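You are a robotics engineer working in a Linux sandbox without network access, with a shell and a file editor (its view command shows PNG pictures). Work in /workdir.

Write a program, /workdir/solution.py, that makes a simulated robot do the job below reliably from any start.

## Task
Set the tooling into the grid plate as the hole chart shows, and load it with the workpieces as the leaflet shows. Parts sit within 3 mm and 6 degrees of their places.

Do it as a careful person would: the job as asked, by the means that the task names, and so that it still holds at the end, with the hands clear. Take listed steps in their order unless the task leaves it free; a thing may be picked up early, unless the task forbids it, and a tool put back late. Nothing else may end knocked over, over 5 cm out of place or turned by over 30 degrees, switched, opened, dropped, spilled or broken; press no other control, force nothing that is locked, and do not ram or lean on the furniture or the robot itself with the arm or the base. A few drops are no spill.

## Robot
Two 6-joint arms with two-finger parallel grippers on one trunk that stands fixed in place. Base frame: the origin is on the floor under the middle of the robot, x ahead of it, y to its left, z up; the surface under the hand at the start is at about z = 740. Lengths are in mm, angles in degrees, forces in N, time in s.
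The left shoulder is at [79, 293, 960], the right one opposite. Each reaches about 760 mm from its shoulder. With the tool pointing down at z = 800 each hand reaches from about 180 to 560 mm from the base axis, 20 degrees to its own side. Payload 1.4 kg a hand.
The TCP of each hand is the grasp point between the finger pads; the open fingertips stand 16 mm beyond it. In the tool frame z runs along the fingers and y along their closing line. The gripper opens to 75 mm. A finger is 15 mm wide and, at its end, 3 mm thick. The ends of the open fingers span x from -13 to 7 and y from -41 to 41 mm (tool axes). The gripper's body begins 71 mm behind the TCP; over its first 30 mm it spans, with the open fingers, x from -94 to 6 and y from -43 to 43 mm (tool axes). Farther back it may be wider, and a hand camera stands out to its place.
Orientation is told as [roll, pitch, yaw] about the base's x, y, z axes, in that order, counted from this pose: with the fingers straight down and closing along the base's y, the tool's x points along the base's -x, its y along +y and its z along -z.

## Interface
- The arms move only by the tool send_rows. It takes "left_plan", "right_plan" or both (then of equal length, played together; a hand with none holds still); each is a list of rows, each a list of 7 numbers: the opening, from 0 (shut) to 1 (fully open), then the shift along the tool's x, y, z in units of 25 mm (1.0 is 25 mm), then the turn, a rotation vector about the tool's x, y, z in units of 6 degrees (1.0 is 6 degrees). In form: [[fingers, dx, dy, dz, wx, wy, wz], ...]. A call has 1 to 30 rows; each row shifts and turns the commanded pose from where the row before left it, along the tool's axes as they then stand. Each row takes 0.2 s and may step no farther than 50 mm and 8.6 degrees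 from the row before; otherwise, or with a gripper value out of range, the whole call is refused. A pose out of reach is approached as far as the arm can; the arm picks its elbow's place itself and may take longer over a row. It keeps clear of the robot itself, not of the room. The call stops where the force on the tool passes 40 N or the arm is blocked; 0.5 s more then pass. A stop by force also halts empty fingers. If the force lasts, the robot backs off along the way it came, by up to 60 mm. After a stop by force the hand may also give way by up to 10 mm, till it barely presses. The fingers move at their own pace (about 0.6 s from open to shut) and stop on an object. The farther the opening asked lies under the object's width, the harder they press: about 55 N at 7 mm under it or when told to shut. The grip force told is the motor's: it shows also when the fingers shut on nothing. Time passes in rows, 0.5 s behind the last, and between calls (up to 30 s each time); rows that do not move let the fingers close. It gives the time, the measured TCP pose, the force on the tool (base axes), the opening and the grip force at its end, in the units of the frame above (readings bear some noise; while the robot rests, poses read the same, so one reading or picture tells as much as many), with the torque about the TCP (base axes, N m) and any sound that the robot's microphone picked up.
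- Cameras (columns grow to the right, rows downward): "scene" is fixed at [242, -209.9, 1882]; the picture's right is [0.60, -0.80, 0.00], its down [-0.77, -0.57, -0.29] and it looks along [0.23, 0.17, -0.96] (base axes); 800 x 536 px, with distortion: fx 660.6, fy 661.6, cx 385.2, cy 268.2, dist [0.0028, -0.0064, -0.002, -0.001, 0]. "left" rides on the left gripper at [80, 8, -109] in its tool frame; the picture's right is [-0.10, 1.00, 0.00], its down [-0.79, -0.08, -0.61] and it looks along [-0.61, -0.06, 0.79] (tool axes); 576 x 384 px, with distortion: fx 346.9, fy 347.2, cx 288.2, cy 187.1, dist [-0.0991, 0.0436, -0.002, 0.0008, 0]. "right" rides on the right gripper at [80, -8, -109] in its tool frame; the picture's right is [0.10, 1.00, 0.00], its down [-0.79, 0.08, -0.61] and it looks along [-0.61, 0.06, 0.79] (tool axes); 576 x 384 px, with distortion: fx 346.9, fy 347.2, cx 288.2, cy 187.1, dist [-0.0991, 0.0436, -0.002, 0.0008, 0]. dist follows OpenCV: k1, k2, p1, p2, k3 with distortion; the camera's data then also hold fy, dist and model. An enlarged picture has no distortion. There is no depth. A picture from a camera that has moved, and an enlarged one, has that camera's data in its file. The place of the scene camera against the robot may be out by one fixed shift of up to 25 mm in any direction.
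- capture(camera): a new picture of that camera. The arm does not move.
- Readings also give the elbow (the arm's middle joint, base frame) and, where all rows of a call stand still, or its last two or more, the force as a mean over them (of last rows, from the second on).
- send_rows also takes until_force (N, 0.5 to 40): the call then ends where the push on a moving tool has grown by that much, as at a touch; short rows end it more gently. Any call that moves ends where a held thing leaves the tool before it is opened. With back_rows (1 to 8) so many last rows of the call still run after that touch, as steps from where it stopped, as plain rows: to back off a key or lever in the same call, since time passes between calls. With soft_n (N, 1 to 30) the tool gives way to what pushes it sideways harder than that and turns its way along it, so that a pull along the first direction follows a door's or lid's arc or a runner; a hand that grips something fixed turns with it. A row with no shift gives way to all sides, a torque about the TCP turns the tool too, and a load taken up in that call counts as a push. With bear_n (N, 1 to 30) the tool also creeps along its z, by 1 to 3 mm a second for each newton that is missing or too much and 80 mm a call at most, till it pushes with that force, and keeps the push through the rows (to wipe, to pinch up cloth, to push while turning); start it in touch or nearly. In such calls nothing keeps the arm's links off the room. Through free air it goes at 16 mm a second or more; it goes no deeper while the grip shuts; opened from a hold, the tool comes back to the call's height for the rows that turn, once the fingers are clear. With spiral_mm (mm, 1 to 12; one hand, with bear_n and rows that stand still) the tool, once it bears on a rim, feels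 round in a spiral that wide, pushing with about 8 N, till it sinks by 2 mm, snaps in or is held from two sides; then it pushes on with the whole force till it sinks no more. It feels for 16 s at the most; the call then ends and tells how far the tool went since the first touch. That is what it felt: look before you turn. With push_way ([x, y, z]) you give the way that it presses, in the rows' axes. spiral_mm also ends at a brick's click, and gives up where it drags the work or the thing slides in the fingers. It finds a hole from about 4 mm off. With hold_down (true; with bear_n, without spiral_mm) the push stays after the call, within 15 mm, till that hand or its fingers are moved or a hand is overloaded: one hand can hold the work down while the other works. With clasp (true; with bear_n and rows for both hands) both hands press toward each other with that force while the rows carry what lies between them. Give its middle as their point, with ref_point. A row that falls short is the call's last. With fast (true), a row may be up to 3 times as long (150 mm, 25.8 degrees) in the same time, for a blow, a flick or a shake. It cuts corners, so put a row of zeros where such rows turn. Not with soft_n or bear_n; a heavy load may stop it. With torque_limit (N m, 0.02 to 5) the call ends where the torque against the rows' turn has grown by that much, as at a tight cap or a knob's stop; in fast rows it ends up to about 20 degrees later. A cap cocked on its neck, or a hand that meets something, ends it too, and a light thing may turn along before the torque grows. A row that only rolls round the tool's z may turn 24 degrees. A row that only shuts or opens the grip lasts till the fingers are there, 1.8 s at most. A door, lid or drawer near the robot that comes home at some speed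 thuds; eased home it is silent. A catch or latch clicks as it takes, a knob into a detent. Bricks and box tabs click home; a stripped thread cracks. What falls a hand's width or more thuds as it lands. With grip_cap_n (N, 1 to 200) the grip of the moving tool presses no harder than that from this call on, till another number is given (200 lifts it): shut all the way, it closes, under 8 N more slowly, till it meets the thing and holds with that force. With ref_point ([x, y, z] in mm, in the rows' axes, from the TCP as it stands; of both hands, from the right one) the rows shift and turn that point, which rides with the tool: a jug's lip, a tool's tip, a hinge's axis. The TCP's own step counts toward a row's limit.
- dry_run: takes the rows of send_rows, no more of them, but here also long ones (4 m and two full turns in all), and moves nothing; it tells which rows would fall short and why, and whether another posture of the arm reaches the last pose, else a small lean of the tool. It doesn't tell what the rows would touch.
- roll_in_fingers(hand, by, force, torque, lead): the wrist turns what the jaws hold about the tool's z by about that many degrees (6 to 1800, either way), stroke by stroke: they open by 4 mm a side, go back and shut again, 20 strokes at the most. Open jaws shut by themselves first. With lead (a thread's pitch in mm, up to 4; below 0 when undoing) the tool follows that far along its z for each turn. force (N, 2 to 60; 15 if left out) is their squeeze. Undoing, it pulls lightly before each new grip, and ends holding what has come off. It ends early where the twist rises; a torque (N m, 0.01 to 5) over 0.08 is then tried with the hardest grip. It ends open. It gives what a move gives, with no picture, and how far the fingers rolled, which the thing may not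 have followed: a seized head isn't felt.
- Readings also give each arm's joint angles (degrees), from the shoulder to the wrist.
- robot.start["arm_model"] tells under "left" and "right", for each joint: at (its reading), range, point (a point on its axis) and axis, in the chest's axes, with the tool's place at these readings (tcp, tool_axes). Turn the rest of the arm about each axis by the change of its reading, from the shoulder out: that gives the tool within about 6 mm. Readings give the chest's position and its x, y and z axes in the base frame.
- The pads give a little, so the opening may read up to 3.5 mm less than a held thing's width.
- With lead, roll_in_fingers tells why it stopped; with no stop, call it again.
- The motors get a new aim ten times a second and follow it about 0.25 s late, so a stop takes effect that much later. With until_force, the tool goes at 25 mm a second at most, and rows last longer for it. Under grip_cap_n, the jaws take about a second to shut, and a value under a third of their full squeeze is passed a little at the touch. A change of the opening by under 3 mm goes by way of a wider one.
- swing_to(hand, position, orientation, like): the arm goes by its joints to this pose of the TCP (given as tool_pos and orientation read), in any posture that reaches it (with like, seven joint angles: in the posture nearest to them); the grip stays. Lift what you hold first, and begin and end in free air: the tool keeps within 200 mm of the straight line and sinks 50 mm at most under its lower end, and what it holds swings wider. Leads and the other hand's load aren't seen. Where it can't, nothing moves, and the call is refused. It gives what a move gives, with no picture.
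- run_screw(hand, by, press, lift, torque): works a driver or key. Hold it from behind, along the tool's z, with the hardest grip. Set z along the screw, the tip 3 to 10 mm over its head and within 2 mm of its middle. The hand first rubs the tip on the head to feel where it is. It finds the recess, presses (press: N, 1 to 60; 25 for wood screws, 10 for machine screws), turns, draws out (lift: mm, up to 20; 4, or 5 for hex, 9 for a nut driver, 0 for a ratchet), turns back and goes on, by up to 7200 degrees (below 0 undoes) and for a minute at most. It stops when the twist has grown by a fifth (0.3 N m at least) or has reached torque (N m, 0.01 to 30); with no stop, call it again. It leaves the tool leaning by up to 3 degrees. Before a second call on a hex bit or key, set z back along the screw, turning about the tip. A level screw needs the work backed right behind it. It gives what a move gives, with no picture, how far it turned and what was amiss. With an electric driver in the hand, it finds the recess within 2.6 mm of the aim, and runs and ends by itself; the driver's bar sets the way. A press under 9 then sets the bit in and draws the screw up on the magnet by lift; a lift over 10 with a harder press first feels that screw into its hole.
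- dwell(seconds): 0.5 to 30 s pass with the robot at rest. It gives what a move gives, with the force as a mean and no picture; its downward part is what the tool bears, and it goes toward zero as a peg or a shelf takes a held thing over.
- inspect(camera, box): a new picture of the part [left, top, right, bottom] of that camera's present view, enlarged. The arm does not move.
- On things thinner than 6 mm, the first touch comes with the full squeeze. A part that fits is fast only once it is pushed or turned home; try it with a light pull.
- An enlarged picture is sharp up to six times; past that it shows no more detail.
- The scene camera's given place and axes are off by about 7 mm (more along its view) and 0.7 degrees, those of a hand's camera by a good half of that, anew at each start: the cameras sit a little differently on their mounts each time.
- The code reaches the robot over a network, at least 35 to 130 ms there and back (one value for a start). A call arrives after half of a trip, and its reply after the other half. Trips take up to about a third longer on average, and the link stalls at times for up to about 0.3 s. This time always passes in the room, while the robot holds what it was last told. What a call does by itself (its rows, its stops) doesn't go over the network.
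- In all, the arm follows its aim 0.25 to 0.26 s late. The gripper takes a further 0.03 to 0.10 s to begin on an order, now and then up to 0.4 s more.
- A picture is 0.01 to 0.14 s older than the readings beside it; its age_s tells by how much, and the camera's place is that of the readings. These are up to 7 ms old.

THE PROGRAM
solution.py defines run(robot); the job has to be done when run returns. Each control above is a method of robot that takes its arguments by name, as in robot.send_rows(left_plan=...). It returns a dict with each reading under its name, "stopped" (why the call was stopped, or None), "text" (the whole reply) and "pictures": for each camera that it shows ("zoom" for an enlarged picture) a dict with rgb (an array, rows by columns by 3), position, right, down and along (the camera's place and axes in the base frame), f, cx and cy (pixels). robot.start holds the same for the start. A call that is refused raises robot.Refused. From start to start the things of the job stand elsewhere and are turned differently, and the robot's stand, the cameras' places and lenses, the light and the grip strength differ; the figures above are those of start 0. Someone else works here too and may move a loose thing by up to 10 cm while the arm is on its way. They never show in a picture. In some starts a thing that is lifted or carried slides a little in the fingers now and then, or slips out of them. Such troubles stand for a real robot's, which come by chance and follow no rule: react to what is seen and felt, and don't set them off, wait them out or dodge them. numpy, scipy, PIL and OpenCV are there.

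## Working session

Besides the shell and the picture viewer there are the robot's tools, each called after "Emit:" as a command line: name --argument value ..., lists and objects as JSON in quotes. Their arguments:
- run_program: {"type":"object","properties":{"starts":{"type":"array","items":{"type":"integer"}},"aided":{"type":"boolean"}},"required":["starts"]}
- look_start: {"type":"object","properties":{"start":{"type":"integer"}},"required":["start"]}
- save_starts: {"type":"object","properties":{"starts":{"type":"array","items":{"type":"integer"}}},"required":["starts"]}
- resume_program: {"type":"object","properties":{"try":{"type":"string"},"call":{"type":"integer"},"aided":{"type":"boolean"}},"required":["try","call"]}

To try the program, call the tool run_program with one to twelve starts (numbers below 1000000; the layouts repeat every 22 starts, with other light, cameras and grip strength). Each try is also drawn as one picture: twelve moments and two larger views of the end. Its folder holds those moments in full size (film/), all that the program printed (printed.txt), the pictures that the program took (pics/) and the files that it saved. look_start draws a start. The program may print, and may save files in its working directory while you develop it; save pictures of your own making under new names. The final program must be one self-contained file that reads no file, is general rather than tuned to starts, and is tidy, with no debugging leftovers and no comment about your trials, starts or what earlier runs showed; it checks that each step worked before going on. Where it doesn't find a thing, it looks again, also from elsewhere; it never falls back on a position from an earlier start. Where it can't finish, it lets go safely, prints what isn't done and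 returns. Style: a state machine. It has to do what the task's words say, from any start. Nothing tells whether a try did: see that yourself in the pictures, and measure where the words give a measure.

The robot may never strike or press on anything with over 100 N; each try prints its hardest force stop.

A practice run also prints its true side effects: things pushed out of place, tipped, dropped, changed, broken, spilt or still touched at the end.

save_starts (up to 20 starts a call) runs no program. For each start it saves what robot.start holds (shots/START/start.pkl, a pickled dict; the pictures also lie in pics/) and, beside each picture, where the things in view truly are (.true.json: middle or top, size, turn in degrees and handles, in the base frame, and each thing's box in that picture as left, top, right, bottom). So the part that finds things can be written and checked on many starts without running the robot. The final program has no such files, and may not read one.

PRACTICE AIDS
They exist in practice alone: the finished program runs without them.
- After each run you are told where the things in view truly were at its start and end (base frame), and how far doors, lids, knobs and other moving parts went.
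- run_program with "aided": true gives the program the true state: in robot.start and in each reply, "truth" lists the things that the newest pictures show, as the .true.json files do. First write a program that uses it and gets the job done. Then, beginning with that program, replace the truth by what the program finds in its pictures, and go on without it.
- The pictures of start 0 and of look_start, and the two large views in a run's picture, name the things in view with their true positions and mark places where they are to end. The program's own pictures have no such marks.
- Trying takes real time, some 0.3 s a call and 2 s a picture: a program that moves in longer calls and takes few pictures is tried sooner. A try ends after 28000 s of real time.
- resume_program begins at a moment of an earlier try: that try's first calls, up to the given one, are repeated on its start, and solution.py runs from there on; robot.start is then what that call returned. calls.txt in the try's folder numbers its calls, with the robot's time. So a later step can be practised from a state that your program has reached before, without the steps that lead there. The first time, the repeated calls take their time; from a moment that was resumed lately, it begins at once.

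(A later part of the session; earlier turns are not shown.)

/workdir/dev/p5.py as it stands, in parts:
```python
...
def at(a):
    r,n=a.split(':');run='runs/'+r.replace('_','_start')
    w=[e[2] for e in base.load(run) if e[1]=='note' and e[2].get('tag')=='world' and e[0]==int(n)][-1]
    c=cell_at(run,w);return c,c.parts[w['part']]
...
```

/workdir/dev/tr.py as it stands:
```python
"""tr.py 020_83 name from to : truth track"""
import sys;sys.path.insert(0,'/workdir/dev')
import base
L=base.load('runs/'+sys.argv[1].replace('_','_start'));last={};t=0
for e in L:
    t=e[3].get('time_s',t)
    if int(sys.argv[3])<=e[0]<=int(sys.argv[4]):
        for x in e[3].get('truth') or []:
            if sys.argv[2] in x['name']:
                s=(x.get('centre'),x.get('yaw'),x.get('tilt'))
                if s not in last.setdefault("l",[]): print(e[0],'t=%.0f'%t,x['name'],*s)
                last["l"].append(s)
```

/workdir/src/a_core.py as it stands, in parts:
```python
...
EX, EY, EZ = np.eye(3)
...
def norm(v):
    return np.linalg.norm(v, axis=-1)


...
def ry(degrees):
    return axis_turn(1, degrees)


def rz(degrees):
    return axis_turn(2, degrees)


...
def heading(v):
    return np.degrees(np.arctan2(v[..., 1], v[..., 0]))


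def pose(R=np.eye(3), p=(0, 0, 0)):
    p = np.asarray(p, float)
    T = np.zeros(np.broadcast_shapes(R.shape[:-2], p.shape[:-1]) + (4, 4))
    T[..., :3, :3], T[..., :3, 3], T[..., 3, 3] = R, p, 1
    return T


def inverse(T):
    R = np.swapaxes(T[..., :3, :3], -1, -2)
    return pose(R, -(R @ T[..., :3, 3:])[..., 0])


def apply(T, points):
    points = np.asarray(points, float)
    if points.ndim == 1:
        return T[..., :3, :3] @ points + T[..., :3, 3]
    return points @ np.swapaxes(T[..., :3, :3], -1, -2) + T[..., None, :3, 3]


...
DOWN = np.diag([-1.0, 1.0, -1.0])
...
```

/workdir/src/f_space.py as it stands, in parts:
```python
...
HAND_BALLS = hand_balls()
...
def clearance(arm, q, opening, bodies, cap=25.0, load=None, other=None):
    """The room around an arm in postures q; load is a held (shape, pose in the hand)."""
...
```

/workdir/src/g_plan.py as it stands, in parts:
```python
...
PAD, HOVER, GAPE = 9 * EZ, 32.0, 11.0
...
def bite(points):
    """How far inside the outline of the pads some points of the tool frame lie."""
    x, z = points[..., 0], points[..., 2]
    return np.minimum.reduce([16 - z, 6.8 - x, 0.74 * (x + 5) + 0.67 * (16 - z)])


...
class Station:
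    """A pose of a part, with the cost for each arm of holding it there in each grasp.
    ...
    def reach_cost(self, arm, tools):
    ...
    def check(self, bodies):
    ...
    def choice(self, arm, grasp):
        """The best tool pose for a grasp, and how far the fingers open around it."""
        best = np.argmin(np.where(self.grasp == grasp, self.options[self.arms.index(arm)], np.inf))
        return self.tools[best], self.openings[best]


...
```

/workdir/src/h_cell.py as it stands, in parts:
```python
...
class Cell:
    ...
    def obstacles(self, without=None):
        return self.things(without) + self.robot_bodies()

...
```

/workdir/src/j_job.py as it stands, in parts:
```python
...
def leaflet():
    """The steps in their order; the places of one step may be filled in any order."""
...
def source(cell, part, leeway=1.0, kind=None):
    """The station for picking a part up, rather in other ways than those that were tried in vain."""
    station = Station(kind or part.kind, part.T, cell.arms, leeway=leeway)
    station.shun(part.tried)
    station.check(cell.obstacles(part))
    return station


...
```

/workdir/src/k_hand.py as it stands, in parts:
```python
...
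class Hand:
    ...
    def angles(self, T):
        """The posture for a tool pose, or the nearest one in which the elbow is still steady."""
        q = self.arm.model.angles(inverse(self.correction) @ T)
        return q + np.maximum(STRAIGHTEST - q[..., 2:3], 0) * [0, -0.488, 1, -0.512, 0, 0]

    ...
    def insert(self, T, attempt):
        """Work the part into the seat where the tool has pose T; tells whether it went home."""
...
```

```bash
cd /workdir && cat src/l_run.py; cat dev/lg.sh dev/v.py
```

```text
from k_hand import *  # dev
# ------------------------------------------------------------ the state machine

State = enum.Enum("State", "FIND_PLATE CALIBRATE SURVEY CHOOSE EXAMINE SEARCH PLAN PICK CARRY PUT "
                           "VERIFY RECOVER FINAL_CHECK FINISH DONE")
PATIENCE = 20


class Job:
    """Each state is the method of its name, which returns the next state."""

    def __init__(self, robot):
        self.robot, self.cell, self.steps = robot, Cell(robot), leaflet()
        self.places = [place for step in self.steps for place in step]
        self.place = self.part = self.arm = self.hand = self.leg = self.target = None
        self.surveys = self.attempts = self.stops = self.checks = 0

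    def run(self):
        state = State.FIND_PLATE
        while state is not State.DONE:
            REC.state(self, state)  # dev
            if REC.t > 2000: break  # dev
            try:
                state = getattr(self, state.name.lower())()
            except (Stopped, self.robot.Refused):
                REC.say("STOP", [f.name for f in traceback.extract_tb(sys.exc_info()[2])[1:]], sys.exc_info()[1], self.arm and self.arm.q.round())  # dev
                self.stops += 1
                state = State.RECOVER if self.stops < 60 else State.FINISH if self.stops < 64 else State.DONE
        undone = [place.name for place in self.places if place.part is None]
        print("Not done: " + ", ".join(undone) if undone else "All parts are in place.")

    def loose(self, kind=None):
        placed = [place.part for place in self.places]
        return [part for part in self.cell.parts if kind in (part.kind, None) and part not in placed]

    def missing(self):
        """The kinds of the parts whose whereabouts aren't known."""
        wanted = collections.Counter(place.kind for place in self.places)
        return list((wanted - collections.Counter(part.kind for part in self.cell.parts)).elements())

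    def open_steps(self):
        """The steps that are left, each with the places that can still be filled."""
        steps, given_up = [], []
        for step in self.steps:
            empty = [place for place in step if place.part is None]
            given_up += [place for place in empty
                         if place.tries >= PATIENCE or any(base.bears(place) for base in given_up)]
            steps.append([place for place in empty if place not in given_up])
        return [step for step in steps if step]

    def coming_before(self, place):
        """The bodies that have to be set in before a place has its turn."""
        earlier = itertools.takewhile(lambda step: place not in step, self.open_steps())
        return [(other.kind.shape, other.T) for step in earlier for other in step]

    def failed(self, state):
        self.part.failures += 1
        return state

    def measure(self, part, views):
        """Fit a part's pose anew to some views."""
        cell, shape, fits = self.cell, part.kind.shape, []
        for size in np.arange(0, 5, 0.08):
            guess = (nudged(part.T, cell.random.normal(0, size, 6) * [4, 4, 1.5, 5, 5, 8]) if size < 2.5
                     else cell.scattered(part.kind, part.T[:3, 3]))
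            fits += [cell.fit(shape, guess @ pose(rx(flip)), views, (min(5 + size, 7), 2.5, 1.2, 1.2), part)
                     for flip in (0, 180)]
            if size > 0.5 and max(fit.support for fit in fits) > SURE + 0.05:
                break
        fit = max(fits, key=lambda fit: fit.support + (0.02 * fit.T[2, 2] + sum(5 * knurl_lead(view, fit.T) for view in views)
                                                       if shape in KNOBS.values() else 0))
        REC.say("  measure", part.kind.name, "%.2f/%.2f" % tuple(max(f.support for f in fits[k::2]) for k in (0, 1)), fit.T[:3, 3], fit.T[:3, 3] - part.T[:3, 3], "tilt %.0f" % angle_between(fit.T[:3, 2], EZ), len(views))  # dev
        REC.note(tag="measured", k=part.kind.name, T=fit.T, views=len(views))  # dev
        part.support = fit.support
        if fit.support > 0.3:
            bottom = apply(fit.T, shape.corners)[:, 2].min()
            part.T = shifted(fit.T, -bottom * (bottom < 3) * EZ)

    def look_for_missing(self, points):
        """Search above some points of the table; doubtful finds get a close look."""
        cell = self.cell
        finder = Finder(cell, cell.survey(points[cell.random.permutation(len(points))[:700]]))
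        if not cell.tints:
            finder.find_fixtures()
        for part in finder.find(self.missing(), points):
            REC.say("  found", part.kind.name, part.T[:3, 3].round(), "%.2f" % part.support)  # dev
            if part.kind in self.missing():
                if part.support < SURE:
                    self.measure(part, cell.close_views(cell.nearest_arm(part.T[:3, 3]), part))
                if part.support > SURE - 0.02 * self.surveys:
                    cell.parts.append(part)

    def find_plate(self):
        for arm in self.cell.arms:
            arm.move(arm.parked)
        return State.CALIBRATE if self.cell.find_plate() else State.FINISH

    def calibrate(self):
        return State.SURVEY if all(map(self.cell.calibrate, self.cell.arms)) else State.FINISH

    def survey(self):
        self.look_for_missing(self.cell.table_points(4))
        self.surveys += 1
        return State.SURVEY if self.missing() and self.surveys < 2 else State.CHOOSE

    def choose(self):
        """Take the next place of the leaflet and a part for it.

        Parts that would get hemmed in, or that hinder the grasp on another, are fetched first.
        """
        steps, early = self.open_steps(), []
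        if not steps:
            return State.FINAL_CHECK if self.checks < 3 else State.FINISH
        for step in steps:
            for place, part in ((place, part) for place in step for part in self.loose(place.kind)):
                if part.urgent is None:
                    coming = self.coming_before(place) + [(other.kind.shape, other.T) for other in step]
                    part.urgent = hemmed_in(self.cell, part, coming)
                if part.urgent and step is not steps[0] and place.tries < 5:
                    early.append((place, part))
        if early:
            self.place, self.part = max(early, key=lambda pair: pair[1].urgent)
            self.arm = self.cell.nearest_arm(self.part.T[:3, 3])
            return State.EXAMINE
        self.place, options = min(steps[0], key=lambda place: place.tries // 6), []
        for part in self.loose(self.place.kind):
            cost, legs = next(plans(self.cell, part, self.place, []))
            in_the_way = norm((part.T - self.place.T)[:2, 3]) < part.kind.shape.radius
            options.append((min(cost, 20) + 4 * part.failures - 30 * part.urgent - 100 * in_the_way, part,
                            legs[0][0] if legs else self.cell.nearest_arm(part.T[:3, 3])))
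        if not options:
            self.place.tries += 5
            return State.SURVEY
        _, self.part, self.arm = min(options, key=lambda option: option[0])
        return State.EXAMINE

    def examine(self):
        self.place.tries += 1
        if self.place.tries >= PATIENCE:
            return State.CHOOSE
        self.measure(self.part, self.cell.close_views(self.arm, self.part))
        if self.part.support < SURE - 0.03 - 0.012 * min(self.place.tries, 8):
            return self.failed(State.SEARCH)
        if self.coming_before(self.place):
            return State.PLAN if self.part.urgent else State.CHOOSE
        if self.place.holds(self.part.T):
            self.place.fill(self.part)
            return State.CHOOSE
        return State.PLAN

    def search(self):
        """Look for a part around the spot where it was last known to be."""
        self.cell.parts.remove(self.part)
        points = self.cell.table_points(4)
        self.look_for_missing(points[norm(points[:, :2] - self.part.T[:2, 3]) < 115 + self.part.kind.shape.radius])
        return State.CHOOSE

    def plan(self):
        for other in hindrances(self.cell, self.part, self.loose()):
            if other.urgent != 2 and self.place.tries < 10:
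                other.urgent = 2
                return State.CHOOSE
        ways, known = plans(self.cell, self.part, self.place, self.coming_before(self.place)), []
        for bearable, way in zip((8, 20, 20, np.inf), ways):
            known.append(way)
            cost, legs = min(known, key=lambda way: way[0])
            if cost < bearable:
                self.leg, self.arm = legs[0], legs[0][0]
                REC.say("  plan %.1f" % cost, [(a.side, s1.T[:3, 3].round() if s1 else "anyhow 0 0 0", a.model.angles(s0.choice(a, g)[0]).round(), s1 and a.model.angles(s1.choice(a, g)[0]).round()) for a, g, s0, s1 in legs], np.array([w[0] for w in known]))  # dev
                return State.PICK
        self.place.tries += 5
        return self.failed(State.CHOOSE)

    def pick(self):
        arm, grasp, start, end = self.leg
        tool, opening = start.choice(arm, grasp)
        self.hand, self.attempts = Hand(self.cell, arm, self.part), 0
        self.part.tried.append(tool)
        if not self.hand.reach_for(tool, opening) and self.part.failures % 2 == 0:
            return self.failed(State.EXAMINE)
        if not self.hand.grip(tool, start.kind.grasps[grasp], start.kind.widths[grasp]):
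            self.hand.release(opening)
            return self.failed(State.EXAMINE)
        if end and self.place.holds(end.T):
            self.place.tried.append(end.choice(arm, grasp)[0])
        self.hand.lift(HOVER)
        return State.CARRY

    def carry(self):
        """Take the part to where the plan has it go or, if the hold doesn't allow that, to the mat."""
        hand = self.hand
        if not hand.gripping:
            return State.RECOVER
        hand.look_at_hold()
        trusted = self.attempts < 6 and self.part.support > 0.44 - 0.02 * self.place.tries
        wanted = self.leg[3] if trusted else None
        self.target = destination(self.cell, self.arm, self.part, self.part.kind.held_as(hand.hold, hand.width), wanted)
        REC.say("  target", self.target.T[:3, 3].round(), self.target.seat, "%.1f" % self.target.costs.min())  # dev
        hand.travel(self.target.choice(self.arm, 0)[0], EZ)
        return State.PUT

    def put(self):
        hand, (tool, opening) = self.hand, self.target.choice(self.arm, 0)
        if not hand.gripping:
            return State.RECOVER
        self.attempts += 1
        if hand.look_at_hold() > 4 and self.attempts < 9:
            return State.CARRY
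        goal = self.part.kind.nearest_twin(self.target.T, tool @ hand.hold)
        if not (self.target.seat and hand.depth):
            hand.set_down(goal @ inverse(hand.hold))
        elif not hand.insert(goal @ inverse(hand.hold), self.attempts - 1):
            return State.PUT if self.attempts < 6 else self.failed(State.CARRY)
        self.part.T, self.part.urgent, self.part.tried = goal, None, []
        hand.release(opening)
        return State.VERIFY if self.place.holds(self.part.T) else State.EXAMINE

    def verify(self):
        """Check from where the hand let go that the part sits in its place."""
        view = self.cell.rig.look(self.arm.side, apply(self.part.T, self.part.kind.shape.corners), 20)
        if not self.place.shown_by(self.cell, self.part, [self.cell.register(view)]):
            return State.EXAMINE
        self.place.fill(self.part)
        return State.CHOOSE

    def recover(self):
        """Get clear after a move was stopped or a part was lost."""
        hand = self.hand
        for arm in self.cell.arms:
            arm.anchor()
        if hand is None:
            return State.CHOOSE if self.surveys else State.CALIBRATE if self.cell.fixtures else State.FIND_PLATE
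        if hand.hold is None:
            if hand.tool[2, 3] < 70:
                hand.release(max(hand.arm.grip, hand.width + GAPE))
            return self.failed(State.CHOOSE)
        self.attempts += 2
        if hand.gripping and self.attempts < 13:
            hand.lift(np.clip(90 - hand.tool[2, 3], 2, HOVER))
            return State.CARRY
        self.part.T = hand.below()
        if hand.gripping:
            hand.glide(self.part.T @ inverse(hand.hold), 20)
        hand.release(hand.width + GAPE)
        return self.failed(State.SEARCH)

    def final_check(self):
        """Look at the plate again; a part that bears another is shown by that one."""
        cell, arm = self.cell, self.cell.nearest_arm(PLATE.middle)
        quarters = [slab(80, 110, 25, 50, at=at) for at in itertools.product((-40, 45), (-60, 60))]
        views = [cell.register(cell.rig.look(arm.side, quarter, 12))
                 for _ in cell.vantages(arm, HOLES + 30 * EZ, (300, 380), 3) for quarter in quarters]
        filled = [place for place in self.places if place.part]
        doubtful = [place for place in filled
                    if not any(map(place.bears, filled)) and not place.shown_by(cell, place.part, views)]
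        for place in doubtful:
            place.part = None
        self.checks += 1
        return State.CHOOSE if doubtful else State.FINISH

    def finish(self):
        hand = self.hand
        if hand and hand.hold is not None:
            hand.glide(hand.below() @ inverse(hand.hold), 20)
            hand.release(hand.width + GAPE)
        for arm in self.cell.arms:
            self.cell.park(arm)
        return State.DONE


def run(robot):
    robot = Rec(robot)  # dev
    Job(robot).run()
#!/bin/bash
# lg.sh 019_12 from to [grep -v pattern]
awk -v a=$2 -v b=$3 '/^[A-Z_]+ call/{n=$3} n>=a&&n<=b' /workdir/runs/${1/_/_start}/log.txt | grep -Ev "${4:-^zzz}" | sed -E 's/ cpu=[0-9]+ mem=[0-9]+//;s/array//g;s/\., */ /g;s/\.\]/]/g;s/ +/ /g;s/\[ /[/g' | cut -c1-260
"""v.py run tag kindsubstr [from] [count] : montage of the views behind notes"""
import sys;sys.path.insert(0,'/workdir/dev')
from ld import *
from l_run import *
import glob,time
REC.say=lambda *a:None
def events(run):
    L=base.load(run);V=[];last=None;world=None
    for e in L:
        if e[1]=='inspect': last=e
        if e[1]=='note':
            n=e[2]
            if 'view' in n: V.append((last,n))
            elif n.get('tag')=='world': world=n
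            elif n.get('tag') in('measured','held','shown','sight'): yield e[0],n,V[len(V)-n.get('views',1):],world
def mk(run,x):
    last,n=x;v=View(base.pic(run,last),last[2]['camera'],n['view']);v.note=n;v.n=last[0];v.truth=last[3].get('truth')
    if n.get('tool') is not None: v.own_hand=fingers_at(n['tool'],n['op']+.6)
    return v
def crop(v,shape,T,size=300,pad=1.25,draw=True):
    c=v.project(T[:3,3]);r=shape.radius*pad*v.f/v.depth(T[:3,3]);s=size/2/r
    w=copy.copy(v);w.rgb=cv2.warpAffine(v.rgb,np.array([[s,0,size/2-s*c[0]],[0,s,size/2-s*c[1]]]),(size,size),flags=cv2.INTER_CUBIC);w.f=v.f*s;w.middle=(v.middle-c)*s+size/2
    return overlay(w,[(shape,T)] if draw else [])
def cell_at(run,w,c=None):
    c=c or bare_cell(run)
    for a in c.arms: a.model.__dict__.update(w['m'][a.side]);a.aim,a.grip,a.load,a.q,a.slack=w['arms'][a.side];a.reading=forward(a.q)
    S=dict(zip(w['fx'],(PLATE,TOOL_TRAY,WORK_TRAY,CARD,CARD)));c.fixtures={n:(S[n],T) for n,T in w['fx'].items()}
    c.parts=[Part(KINDS[k],T,.7) for k,T,f in w['parts']];c.greys,c.tints,c.mat=w['greys'],w['tints'],w['mat'];return c
def bare_cell(run):
    class Rb: start=dict(pickle.load(open(run+'/log.pkl','rb'))[3]);Refused=KeyError
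    return Cell(Rb)
if __name__=='__main__':
    ims=[];lab=[];draw='-n' not in sys.argv
    for a in sys.argv[1:]:
        if a=='-n': continue
        r,tag,k,*rest=a.split(':');frm,cnt=[int(x) for x in rest]+[0,99][len(rest):];run='runs/'+r.replace('_','_start')
        for n,note,V,_ in events(run):
            if n>=frm and note['tag'].startswith(tag) and k in note['k']+'$' and cnt>0:
                cnt-=1
                for x in V[:3]: v=mk(run,x);ims.append(crop(v,KINDS[note['k']].shape,note['T'],draw=draw));lab.append('%s %d'%(note['tag'][0],v.n))
    mont(ims[:24],6 if len(ims)>12 else 4,(240,240) if len(ims)>12 else None,labels=lab)
```

```bash
cd /workdir && dev/lg.sh 028_185 175 295 | cut -c1-240 | head -90; python dev/tr.py 028_185 vee 182 245 | awk 'NR%4==1' | head -30
```

```text
EXAMINE call 178 t=275 orange knob at F2-J2
 measure orange knob 0.78/0.66 [-167.19 2.81 8.62] [-2.19 -2.19 -1.38] tilt 0 2
CHOOSE call 182 t=282 orange knob at F2-J2
EXAMINE call 182 t=282 vee block at A5-A7
 measure vee block 0.77/0.23 [148.92 122.12 18.9 ] [2.91 0.83 3.26] tilt 0 2
PLAN call 186 t=289 vee block at A5-A7
 plan 29.5 [('left', 'anyhow 0 0 0', ([-22 81 -42 -99 -2 -57]), None)] [inf inf inf 29.46]
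PICK call 186 t=289 vee block at A5-A7
 settle [-0.19 -1.02 1.79] load 0.0 +0.3
 sight 0.77 [1.81 1.52 0.38] 1 q3 -31
 align -3.20
 sight 0.79 [2.66 3.43 0.62] 1 q3 -31
 align -3.03
 sight 0.77 [2.74 3.09 0.46] 1 q3 -31
 align 0.66
 glide [4.1 -4.04 8.56] [-0.1 -0.97 -0.3 ] [-8.5 3.3 3.1]
 narrowed
 glide [1.45 -2.51 3.44] [-0.22 -0.47 -0.22] [-4.2 1.4 2.7]
 narrowed
 glide [1.86 -1.82 3.68] [-0.15 -0.38 -0.23] [0.3 0.3 0.6]
 narrowed
 glide [1.29 -1.81 3.35] [-0.16 -0.4 -0.23] [4.7 -2.4 -1.1]
 opening 0.0 of 33
 glide [-0.94 5.16 -4.16] [0. 0.16 0.24] [4.4 -1.8 -2.5]
EXAMINE call 206 t=328 vee block at A5-A7
 measure vee block 0.29/0.24 [162.11 130.26 17.56] [13.19 8.14 -0.54] tilt 21 2
SEARCH call 210 t=333 vee block at A5-A7
 found vee block [171. 132. 7] 0.71
CHOOSE call 242 t=378 vee block at A5-A7
EXAMINE call 242 t=378 vee block at A5-A7
 measure vee block 0.77/0.29 [171.43 131.47 10.02] [0. -0.82 2.58] tilt 90 2
PLAN call 246 t=384 vee block at A5-A7
CHOOSE call 246 t=384 vee block at A5-A7
EXAMINE call 246 t=384 vee block at D5-D7
 measure vee block 0.73/0.39 [171. 131.75 9.77] [-0.44 0.29 -0.3 ] tilt 90 2
PLAN call 250 t=391 vee block at D5-D7
CHOOSE call 250 t=391 vee block at D5-D7
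EXAMINE call 250 t=391 vee block at A5-A7
 measure vee block 0.74/0.31 [170.84 131.68 10.01] [-0.15 -0.08 -0.02] tilt 90 2
PLAN call 254 t=398 vee block at A5-A7
CHOOSE call 254 t=398 vee block at A5-A7
EXAMINE call 254 t=398 vee block at D5-D7
 measure vee block 0.81/0.28 [-207.13 299.06 16.9 ] [-0.61 1.15 0.72] tilt 0 2
PLAN call 260 t=418 vee block at D5-D7
 plan 1.3 [('right', ([50 25 30]), ([66 60 -19 -85 -28 -32]), ([28 59 -16 -90 -19 -21]))] [1.33]
PICK call 260 t=418 vee block at D5-D7
 settle [-0.12 3.65 3.76] load 0.0 +0.2
 sight 0.79 [-2.04 1.18 -1.57] 1 q3 -19
 align -0.64
 glide [-1.66 -0.01 -1.07] [-0.3 0.26 -0.06] [-0.4 -0.5 1.7]
 opening 19.8 of 20
 glide [3.27 0.69 8.43] [0.88 -0.39 0.01] [2.7 6.8 -3.8]
CARRY call 268 t=433 vee block at D5-D7
 hold 0.79 (first 0.65) [0.64 0.14 2.12 0.34 2.43 0.09] opening 19.8
 target [50. 25. 30] True 0.6
PUT call 271 t=439 vee block at D5-D7
 hold 0.79 (first 0.66) [-0.07 0.03 0.08 -0.04 -0. -0.03] opening 19.8
 approach cost -1.6 way -1, reverse -1.1
 settle [-0.06 -0.99 -2.35] load 2.8 -0.3
 sight 0.84 [-1.7 -0.45 -2.25] 1 q3 -35
 align -1.04
 sight 0.85 [-2.03 0.79 -1.96] 1 q3 -35
 align -0.87
 sight 0.85 [-2.37 0.7 -2.1 ] 1 q3 -35
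 align 0.51
 sight 0.85 [-2.32 0.71 -1.97] 1 q3 -35
 align 0.50
 sight 0.85 [-2.37 0.69 -1.93] 1 q3 -35
 align 0.50
 glide [-0.74 -0.26 -3.49] [0.02 0.44 -0.2 ] [-8. -4.5 -0.1]
 glide [-3.72 0.42 -10.08] [-0.06 0.97 -0.08] [-4.8 -3.7 -0.4]
 glide [-0.28 0.63 -6.57] [1.04 -0.49 -0.21] [9.8 5.4 -3.5]
 glide [-0.53 0.2 -2.28] [0.48 0.56 -0.26] [2.6 2.7 6.1]
 INSERT vee block 0 rise -2.0 [28. 57. -13. -95. -20. -20] True
 glide [-2.84 0.53 -5.49] [-0.38 0.62 0.03] [-0.1 -0.6 -2. ]
VERIFY call 289 t=461 vee block at D5-D7
 shown vee block at D5-D7 0.82 [1.2 -0.15 -0.19 -0.02 -0.07 -0.01]
CHOOSE call 290 t=461 vee block at D5-D7
EXAMINE call 290 t=461 vee block at A5-A7
 measure vee block 0.77/0.26 [171.83 132.23 9.07] [0.99 0.56 -0.97] tilt 90 2
182 t=282 vee block [373.0, 217.0, 758.0] -65.0 0
```

```bash
cd /workdir && dev/lg.sh 028_193 600 700 | cut -c1-240 | head -90; cat dev/tr.py; ls runs/028_start193 runs/028_start193/film
```

```text
EXAMINE call 600 t=987 shaft at A6-D6
 measure shaft 0.72/0.72 [50.48 63.94 45.34] [0.48 1.44 -0.04] tilt 90 2
CHOOSE call 604 t=992 shaft at A6-D6
EXAMINE call 604 t=992 nameplate at A2-D3
 measure nameplate 0.77/0.78 [18.75 -320.54 19.12] [-1.43 -0.79 -0.45] tilt 179 2
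PLAN call 609 t=1008 nameplate at A2-D3
 plan 17.0 [('right', ([-38 62 40]), ([4 72 -42 -36 -54 -83]), ([17 70 -44 -40 52 62]))] [16.98 16.98]
PICK call 609 t=1008 nameplate at A2-D3
 settle [-0.29 0.76 0.44] load 0.0 +0.0
 sight 0.72 [-0.81 1.94 -2.67] 1 q3 -42
 align -2.14
 sight 0.76 [-0.47 2.08 -2.66] 1 q3 -41
 align -2.21
 sight 0.79 [-0.67 2.55 -2.86] 1 q3 -41
 align -1.12
 glide [3.07 0.17 3.79] [-0.09 -0.67 0.03] [-2.9 -0.5 1.3]
 glide [-0.62 0.15 1.39] [-0.14 0.06 0.03] [1. 1.4 0.9]
 opening 0.0 of 40
 glide [-2.93 0.13 -4.66] [-0.09 0.95 0.02] [0.1 0.2 -1. ]
EXAMINE call 624 t=1049 nameplate at A2-D3
 measure nameplate 0.29/0.28 [9.88 -325.67 20.63] [-8.87 -5.13 1.52] tilt 174 2
SEARCH call 628 t=1056 nameplate at A2-D3
 found nameplate [49. -322. 17] 0.78
CHOOSE call 658 t=1080 nameplate at A2-D3
EXAMINE call 658 t=1080 nameplate at A2-D3
 measure nameplate 0.81/0.80 [49.55 -321.92 17.37] [0.19 -0.2 0.81] tilt 15 2
PLAN call 662 t=1088 nameplate at A2-D3
 plan 35.2 [('right', 'anyhow 0 0 0', ([-14 53 1 -84 25 109]), None)] [inf inf inf 35.25]
PICK call 662 t=1088 nameplate at A2-D3
 settle [-0.36 -1.77 0.77] load 0.0 +0.2
 sight 0.78 [0.89 -1.39 -0.16] 1 q3 7
 align -0.67
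 glide [3.05 -1.32 5.18] [0.05 -0.44 -0.23] [-7.1 2.2 3.6]
 narrowed
 glide [3.72 -1.29 4.78] [-0.27 -0.97 -0.11] [0.5 -0.2 1.2]
 narrowed
 glide [3.61 -1.3 4.45] [-0.25 -0.9 -0.11] [-1.9 -0.6 2.8]
 narrowed
 glide [3.53 -1.21 4.36] [-0.25 -0.9 -0.1 ] [-0.4 -0.1 0.8]
 narrowed
 opening 1.8 of 6
 glide [-1.26 1.48 -3.5 ] [0.03 0.59 0.25] [4.2 -0.5 -1.4]
EXAMINE call 675 t=1111 nameplate at A2-D3
 measure nameplate 0.77/0.77 [65.57 -322.04 13.62] [16.02 -0.12 -3.75] tilt 0 2
PLAN call 679 t=1117 nameplate at A2-D3
CHOOSE call 679 t=1117 nameplate at A2-D3
EXAMINE call 679 t=1117 nameplate at A2-D3
 measure nameplate 0.76/0.76 [64.54 -321.74 13.12] [-1.03 0.3 -0.5 ] tilt 0 2
PLAN call 683 t=1129 nameplate at A2-D3
CHOOSE call 683 t=1129 nameplate at A2-D3
EXAMINE call 683 t=1129 nameplate at A2-D3
 measure nameplate 0.77/0.78 [66.13 -322.06 13. ] [1.59 -0.33 -0.12] tilt 180 2
PLAN call 687 t=1143 nameplate at A2-D3
CHOOSE call 687 t=1143 nameplate at A2-D3
EXAMINE call 687 t=1143 black ring at J6
 measure black ring 0.75/0.75 [-89.03 -318.51 12.99] [-1.9 1.78 1.1 ] tilt 33 2
PLAN call 691 t=1154 black ring at J6
 plan 5.4 [('right', ([50 -100 41]), ([-9 39 48 -141 -18 -43]), ([12 60 -28 -64 2 3]))] [5.4]
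PICK call 691 t=1154 black ring at J6
 settle [2.05 0.72 2.26] load 0.0 +0.2
 sight 0.69 [-1.73 6.1 0.89] 1 q3 52
 align -4.40
 sight 0.70 [-1.94 4.41 1.22] 1 q3 52
 align -0.19
 glide [1.03 -3.87 1.72] [0.01 -0.3 -0.74] [-2.3 0. 2.1]
 glide [1.05 0.75 1.6 ] [-0.09 -0.21 0.21] [1.3 -1. -0.9]
 opening 34.1 of 36
 glide [-3.06 -0.02 1.5 ] [0.02 0.09 -0.02] [2.4 -0.1 -1. ]
"""tr.py 020_83 name from to : truth track"""
import sys;sys.path.insert(0,'/workdir/dev')
import base
L=base.load('runs/'+sys.argv[1].replace('_','_start'));last={};t=0
for e in L:
    t=e[3].get('time_s',t)
    if int(sys.argv[3])<=e[0]<=int(sys.argv[4]):
        for x in e[3].get('truth') or []:
            if sys.argv[2] in x['name']:
                s=(x.get('centre'),x.get('yaw'),x.get('tilt'))
                if s not in last.setdefault("l",[]): print(e[0],'t=%.0f'%t,x['name'],*s)
                last["l"].append(s)
runs/028_start193:
calls.txt
film
film.png
log.pkl
log.txt
pics
printed.txt
solution.py

runs/028_start193/film:
00_0s.png
01_38s.png
02_91s.png
03_136s.png
04_214s.png
05_306s.png
06_475s.png
07_662s.png
08_839s.png
09_983s.png
10_1214s.png
11_1394s.png
```

```bash
cd /workdir && python dev/v.py 028_185:meas:vee:182:2 028_185:sight:vee:186:3 028_193:meas:namep:604:3 028_193:sight:namep:609:3; cat dev/p5.py; cat dev/p6.py
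```

```text
"""p5.py run:call ... : plans at a logged PLAN moment, draws best makeshift pinch"""
import sys;sys.path.insert(0,'/workdir/dev')
from v import *
np.set_printoptions(precision=1,suppress=True,linewidth=200)
def at(a):
    r,n=a.split(':');run='runs/'+r.replace('_','_start')
    w=[e[2] for e in base.load(run) if e[1]=='note' and e[2].get('tag')=='world' and e[0]==int(n)][-1]
    c=cell_at(run,w);return c,c.parts[w['part']]
if __name__=='__main__':
  ims=[]
  for a in sys.argv[1:]:
    c,p=at(a);print(a,p.kind.name,p.T[:3,3])
    for f in(source,lambda c,p:source(c,p,3.5),makeshift_source):
        t=time.time();S=f(c,p)
        if not np.isfinite(S.costs).any(): print('  none');continue
        i,g=np.unravel_index(S.costs.argmin(),S.costs.shape);T,op=S.choice(c.arms[i],g);q=c.arms[i].model.angles(T)
        print('  %.1f hold %.1f reach %.1f'%(S.costs.min(),S.kind.costs[g],S.reach_cost(c.arms[i],T[None])[0]),c.arms[i].side,q.round(),'phi %.0f w %.0f'%(np.degrees(np.arcsin(T[2,1])),op-GAPE),'%.1fs'%(time.time()-t))
    for u,w in((T[:3,1],T[:3,2]),(T[:3,0],T[:3,2]),(T[:3,1],T[:3,0]),(unit(T[:3,2]*[1,1,0]),-EZ)):
        im=np.full((200,260,3),255,np.uint8);o=apply(T,9*EZ)
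        for B,col in(([p.body],(0,0,255)),(fingers_at(T,op),(255,0,0)),(list(c.fixtures.values())[:2]*int(w[2]==-1),(0,150,0))):
            for P in pieces_of(*B): cv2.polylines(im,[cv2.convexHull((np.column_stack([(P-o)@u,(P-o)@w])*2.6+[150,110]).astype(np.int32))],True,col,1,cv2.LINE_AA)
        ims.append(im)
  mont(ims,4)
"""p6.py run_start:call place : full plans at a logged moment"""
import sys;sys.path.insert(0,'/workdir/dev')
from p5 import *
def show(c,p,goal,n=int(__import__("os").environ.get("N",2))):
    t=time.time()
    for cost,legs in itertools.islice(plans(c,p,goal,[]),n):
        print('  %.1f'%cost,[(a.side[0],'w%.0f'%s0.kind.widths[g],a.model.angles(s0.choice(a,g)[0]).round().astype(int)[2:].tolist(),s1 and (s1.T[:3,3].round().tolist(),round(angle_between(s1.T[:3,2],EZ)))) for a,g,s0,s1 in legs],'%.0fs'%(time.time()-t))
if __name__=='__main__':
  for a in sys.argv[1:]:
    a,name=a.split('/');c,p=at(a);print(a,p.kind.name,p.T[:3,3])
    show(c,p,[x for s in leaflet() for x in s if name in x.name][0])
```

View /tmp/m.png

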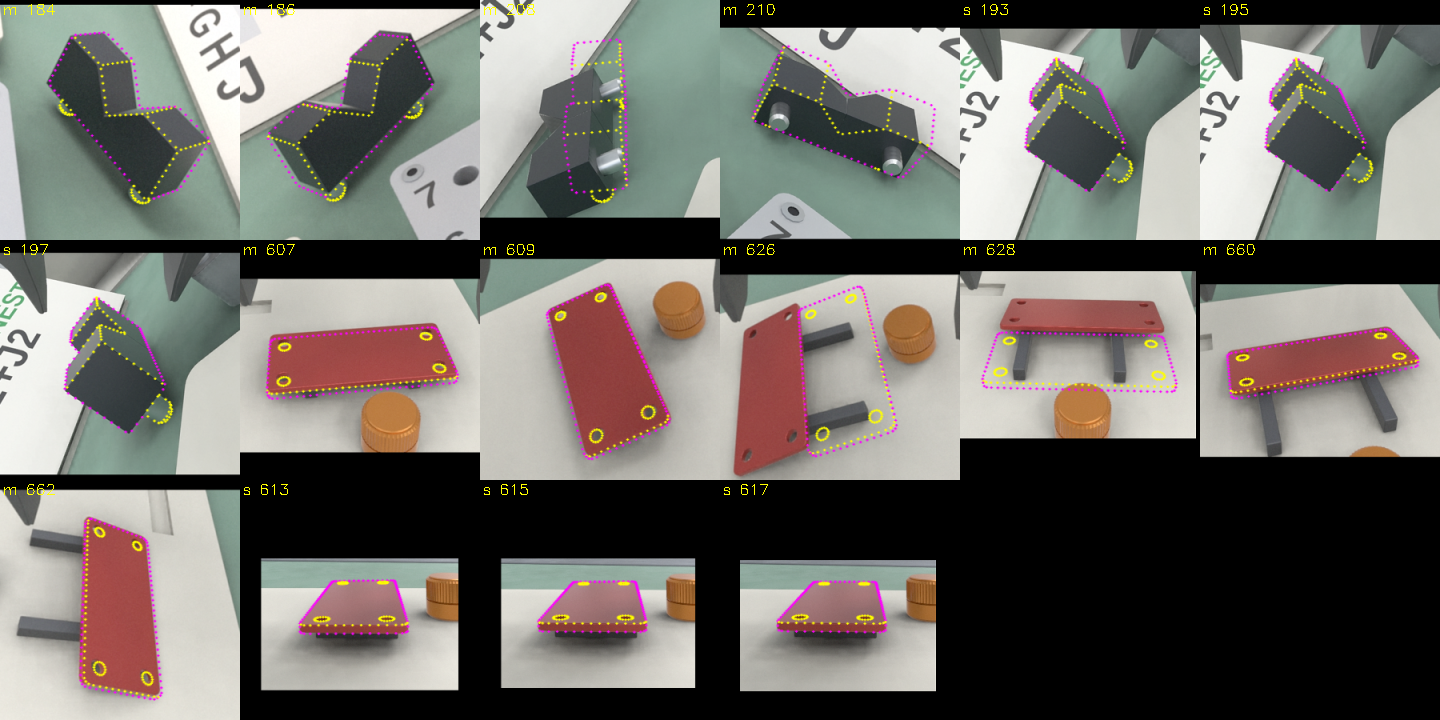

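View /workdir/runs/028_start193/film.png

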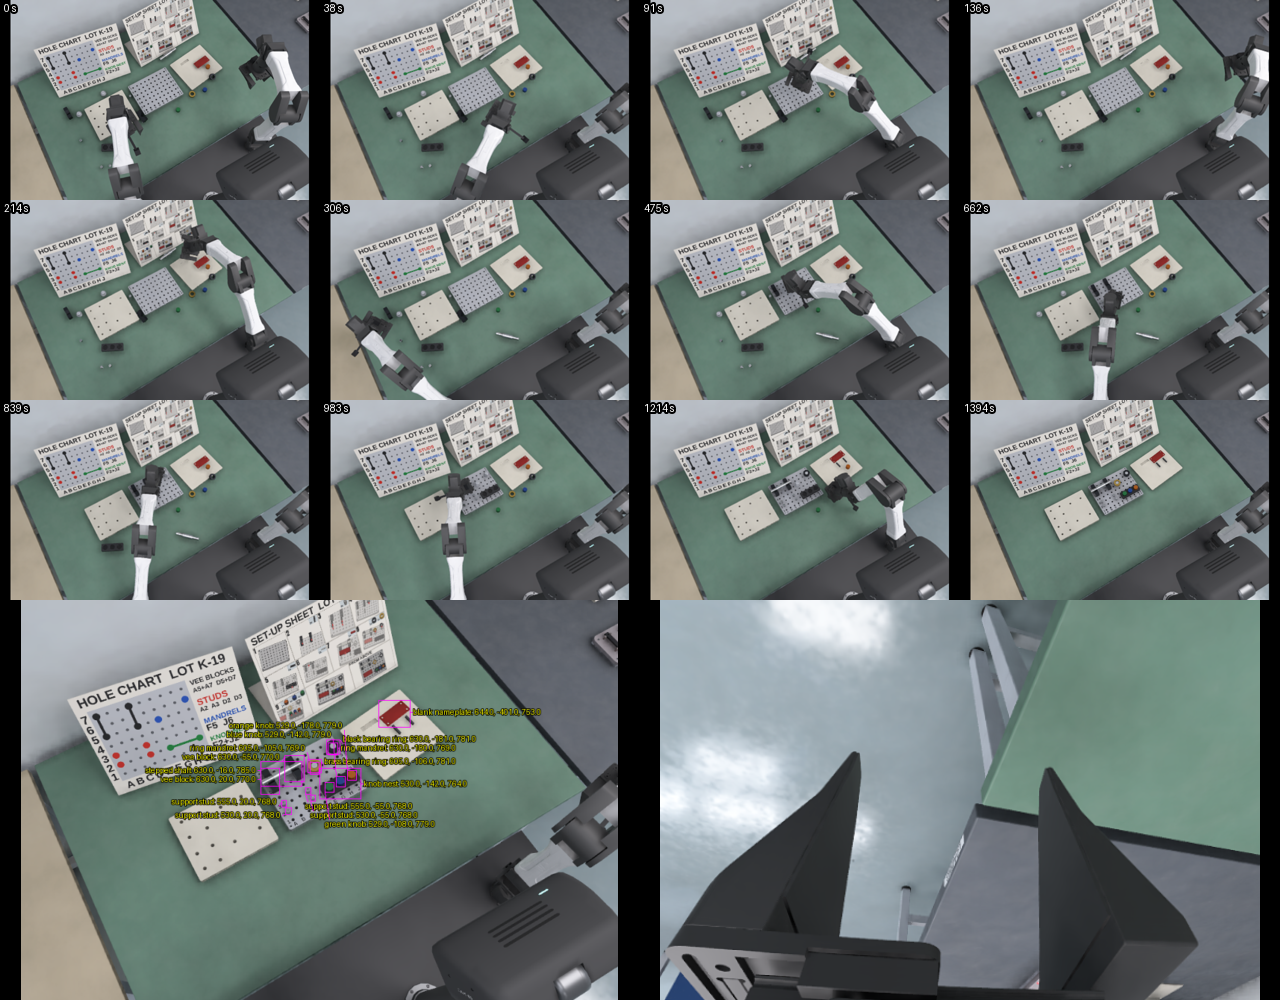

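View /workdir/runs/028_start185/film.png

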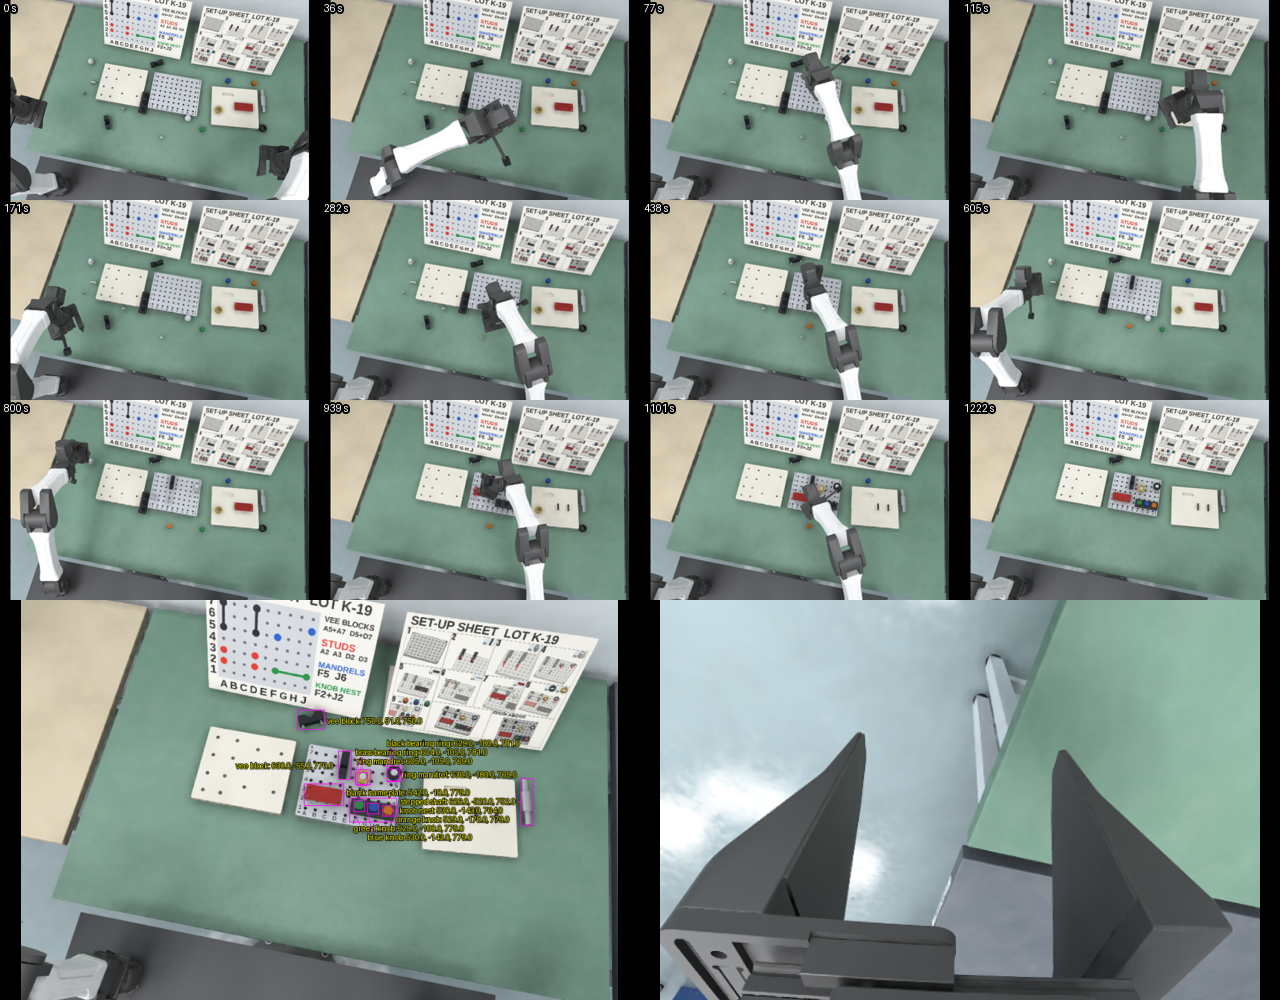

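```bash
cd /workdir && grep -h -A1 "^PLAN.*nameplate" runs/02[5-8]_*/log.txt | grep plan | sed -E 's/array//g;s/\., */ /g;s/\.\]/]/g;s/ +/ /g;s/\[ /[/g' | awk '{print $2}' | sort -n | tr '\n' ' '; cat > dev/p7.py <<'E'
"""p7.py run:call : list best source grasps"""
import sys;sys.path.insert(0,'/workdir/dev')
from p5 import *
def best(c,p,S,n=12,extra=None):
    tot=S.costs+(0 if extra is None else extra.costs)
    for k in np.argsort(tot.ravel())[:n]:
        i,g=np.unravel_index(k,tot.shape)
        if not np.isfinite(tot[i,g]): break
        T,op=S.choice(c.arms[i],g);q=c.arms[i].model.angles(T)
        print('  %.1f src %.1f hold %.1f reach %.1f'%(tot[i,g],S.costs[i,g],S.kind.costs[g],S.reach_cost(c.arms[i],T[None])[0]),c.arms[i].side,q.round(),'phi %.0f w %.0f'%(np.degrees(np.arcsin(T[2,1])),op-GAPE),'bite %.1f'%bite(apply(inverse(S.kind.grasps[g]),S.kind.surface)).max(),apply(S.kind.grasps[g],PAD))
if __name__=='__main__':
  for a in sys.argv[1:]:
    c,p=at(a);print(a,p.kind.name,p.T[:3,3],'yaw',heading(p.T[:3,0]),[ (heading(p.T[:3,3]-x.model.base[:3,3]).round(),norm((p.T[:3,3]-x.model.base[:3,3])[:2]).round(),x.model.zeros) for x in c.arms])
    S=source(c,p);best(c,p,S,6)
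    goal=[x for s in leaflet() for x in s if x.kind is p.kind][0];G=Station(p.kind,goal.T,c.arms,seat=True);G.check(c.obstacles(p));print(' direct');best(c,p,S,6,G)
E
python dev/p7.py 028_193:609 028_185:186; python dev/p5.py 028_185:186
```

```text
0.4 0.5 1.8 1.9 2.0 2.0 2.1 2.5 2.7 2.7 2.8 3.6 3.6 3.6 3.7 3.7 3.7 3.7 3.9 4.1 4.2 4.4 4.5 4.5 4.5 6.0 6.0 6.2 6.6 6.6 7.2 8.0 8.5 10.7 15.5 17.0 18.5 35.2 028_193:609 nameplate [  18.8 -320.5   19.1] yaw 7.232152253619557 [(np.float64(-52.0), np.float64(893.0), array([ 0.1,  0.7,  0.1, -2.2, -3.1,  2.8])), (np.float64(-10.0), np.float64(564.0), array([ 0. ,  0.9, -0.7, -3.2,  0.8, -0.8]))]
  6.6 src 6.6 hold 3.8 reach 2.6 right [  0.  70. -42. -37. -48. -79.] phi 5 w 40 bite 3.1 [-0.8  0.6  8. ]
  6.6 src 6.6 hold 3.8 reach 2.6 right [  0.  70. -42. -37. -48. -79.] phi 5 w 40 bite 3.3 [-0.8 -0.6 -8. ]
  6.7 src 6.7 hold 3.8 reach 2.7 right [  2.  71. -41. -38. -54. -81.] phi 5 w 40 bite 3.4 [-0.8  1.4  7.9]
  6.7 src 6.7 hold 3.8 reach 2.7 right [  2.  71. -41. -38. -54. -81.] phi 5 w 40 bite 3.6 [-0.8 -1.4 -7.9]
  6.7 src 6.7 hold 3.8 reach 2.7 right [ -2.  70. -43. -36. -41. -78.] phi 5 w 40 bite 2.9 [-0.8 -0.3  8. ]
  6.7 src 6.7 hold 3.8 reach 2.7 right [ -2.  70. -43. -36. -41. -78.] phi 5 w 40 bite 3.0 [-0.8  0.3 -8. ]
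 direct
  17.0 src 7.5 hold 4.3 reach 2.9 right [  4.  72. -42. -36. -54. -83.] phi 5 w 40 bite 3.1 [-0.8 15.4  7.9]
  17.6 src 6.7 hold 3.8 reach 2.7 right [  2.  71. -41. -38. -54. -81.] phi 5 w 40 bite 3.6 [-0.8 -1.4 -7.9]
  17.6 src 6.7 hold 3.8 reach 2.7 right [  2.  71. -41. -38. -54. -81.] phi 5 w 40 bite 3.4 [-0.8  1.4  7.9]
  18.6 src 7.4 hold 2.6 reach 2.8 right [  3.  71. -42. -36. -51. -82.] phi 5 w 40 bite 5.5 [-0.5 14.8  4.5]
  20.3 src 6.9 hold 2.1 reach 2.7 right [  1.  71. -42. -38. -51. -80.] phi 5 w 40 bite 6.0 [-0.5 -0.8 -4.5]
  20.3 src 6.9 hold 2.1 reach 2.7 right [  1.  71. -42. -38. -51. -80.] phi 5 w 40 bite 5.9 [-0.5  0.8  4.5]
028_185:186 vee block [148.9 122.1  18.1] yaw 119.05875785278337 [(np.float64(-21.0), np.float64(740.0), array([ 0. ,  0.8, -0.2, -5.2, -1.2, -2.2])), (np.float64(27.0), np.float64(740.0), array([ 0. ,  0.6,  0.5,  3.1, -1.1,  0.3]))]
 direct
028_185:186 vee block [148.9 122.1  18.1]
  none
  none
  14.5 hold 3.7 reach 7.0 left [-23.  80. -42. -96.   5. -53.] phi 48 w 33 3.7s
```

View /tmp/m.png

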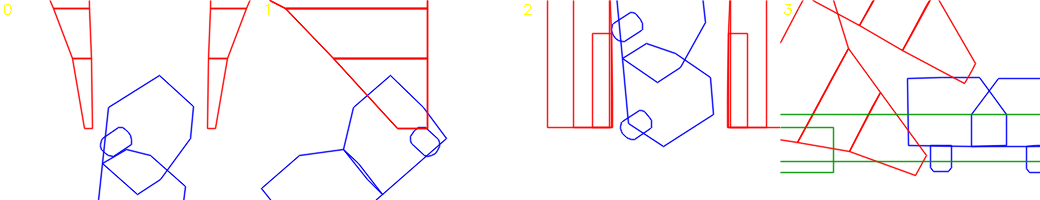

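```bash
cd /workdir && cat > /tmp/t.py <<'E'
import sys;sys.path.insert(0,'/workdir/dev')
from p7 import *
c,p=at('028_185:186')
S=Station(p.kind,p.T,c.arms)
names=list(c.fixtures)+[x.kind.name for x in c.parts if x is not p]+['plat','trunk']
for k in np.argsort(S.options.ravel())[:400]:
    i,j=np.unravel_index(k,S.options.shape);T=S.tools[j];a=c.arms[i];q=a.model.angles(T)
    r=[clearance(a,q[None],S.openings[j],[b],10)[0] for b in c.obstacles(p)]
    if min(r)>-9 and S.options[i,j]<25: print('%.1f'%S.options[i,j],a.side,q.round(),'w',S.kind.widths[S.grasp[j]],'z %.0f'%apply(T,PAD)[2],'room %.1f'%min(r),names[np.argmin(r)])
E
python /tmp/t.py | awk 'NR%2==0' | head -40
```

```text
(no output)
```

```bash
cd /workdir && cat >> /tmp/t.py <<'E'
print(S.options.shape,S.options.min(1,initial=99))
for k in np.argsort(S.options.ravel())[:20]:
    i,j=np.unravel_index(k,S.options.shape);T=S.tools[j];a=c.arms[i];q=a.model.angles(T)
    r=[clearance(a,q[None],S.openings[j],[b],10)[0] for b in c.obstacles(p)]
    print('%.1f'%S.options[i,j],a.side,q.round(),'w',S.kind.widths[S.grasp[j]],'z %.0f'%apply(T,PAD)[2],'room %.1f'%min(r),names[np.argmin(r)])
print([a.model.base[:3,3] for a in c.arms])
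a=c.arms[1]
for tilt in range(50,72,3):
    T=pose(rz(27)@ry(-tilt)@DOWN,p.T[:3,3]*[1,1,0]+31*EZ)@pose(p=-np.array([3,0,12.5]));print(tilt,a.model.angles(T).round(),apply(T,HAND_BALLS[-1,:3]))
E
python /tmp/t.py | head -40
```

```text
(2, 0) [99. 99.]
[array([-543.8,  382.6,  223.9]), array([-507.6, -218.9,  218.8])]
50 [ 27.  89. -77. -66.   1.  -1.] [ 8.1 59.3 50.5]
53 [ 27.  90. -77. -70.   1.  -1.] [ 7.4 59.  42.5]
56 [ 27.  91. -77. -74.   1.  -1.] [ 7.  58.8 34.3]
59 [ 27.  92. -77. -78.   1.  -1.] [ 7.1 58.8 26.2]
62 [ 27.  93. -77. -82.   1.  -1.] [ 7.5 59.  18.1]
65 [ 27.  87. -62. -94.   1.  -1.] [ 8.3 59.4 10. ]
68 [  27.   84.  -53. -103.    1.   -1.] [ 9.4 60.   2. ]
71 [  27.   83.  -48. -110.    1.   -1.] [11.  60.8 -5.9]
```

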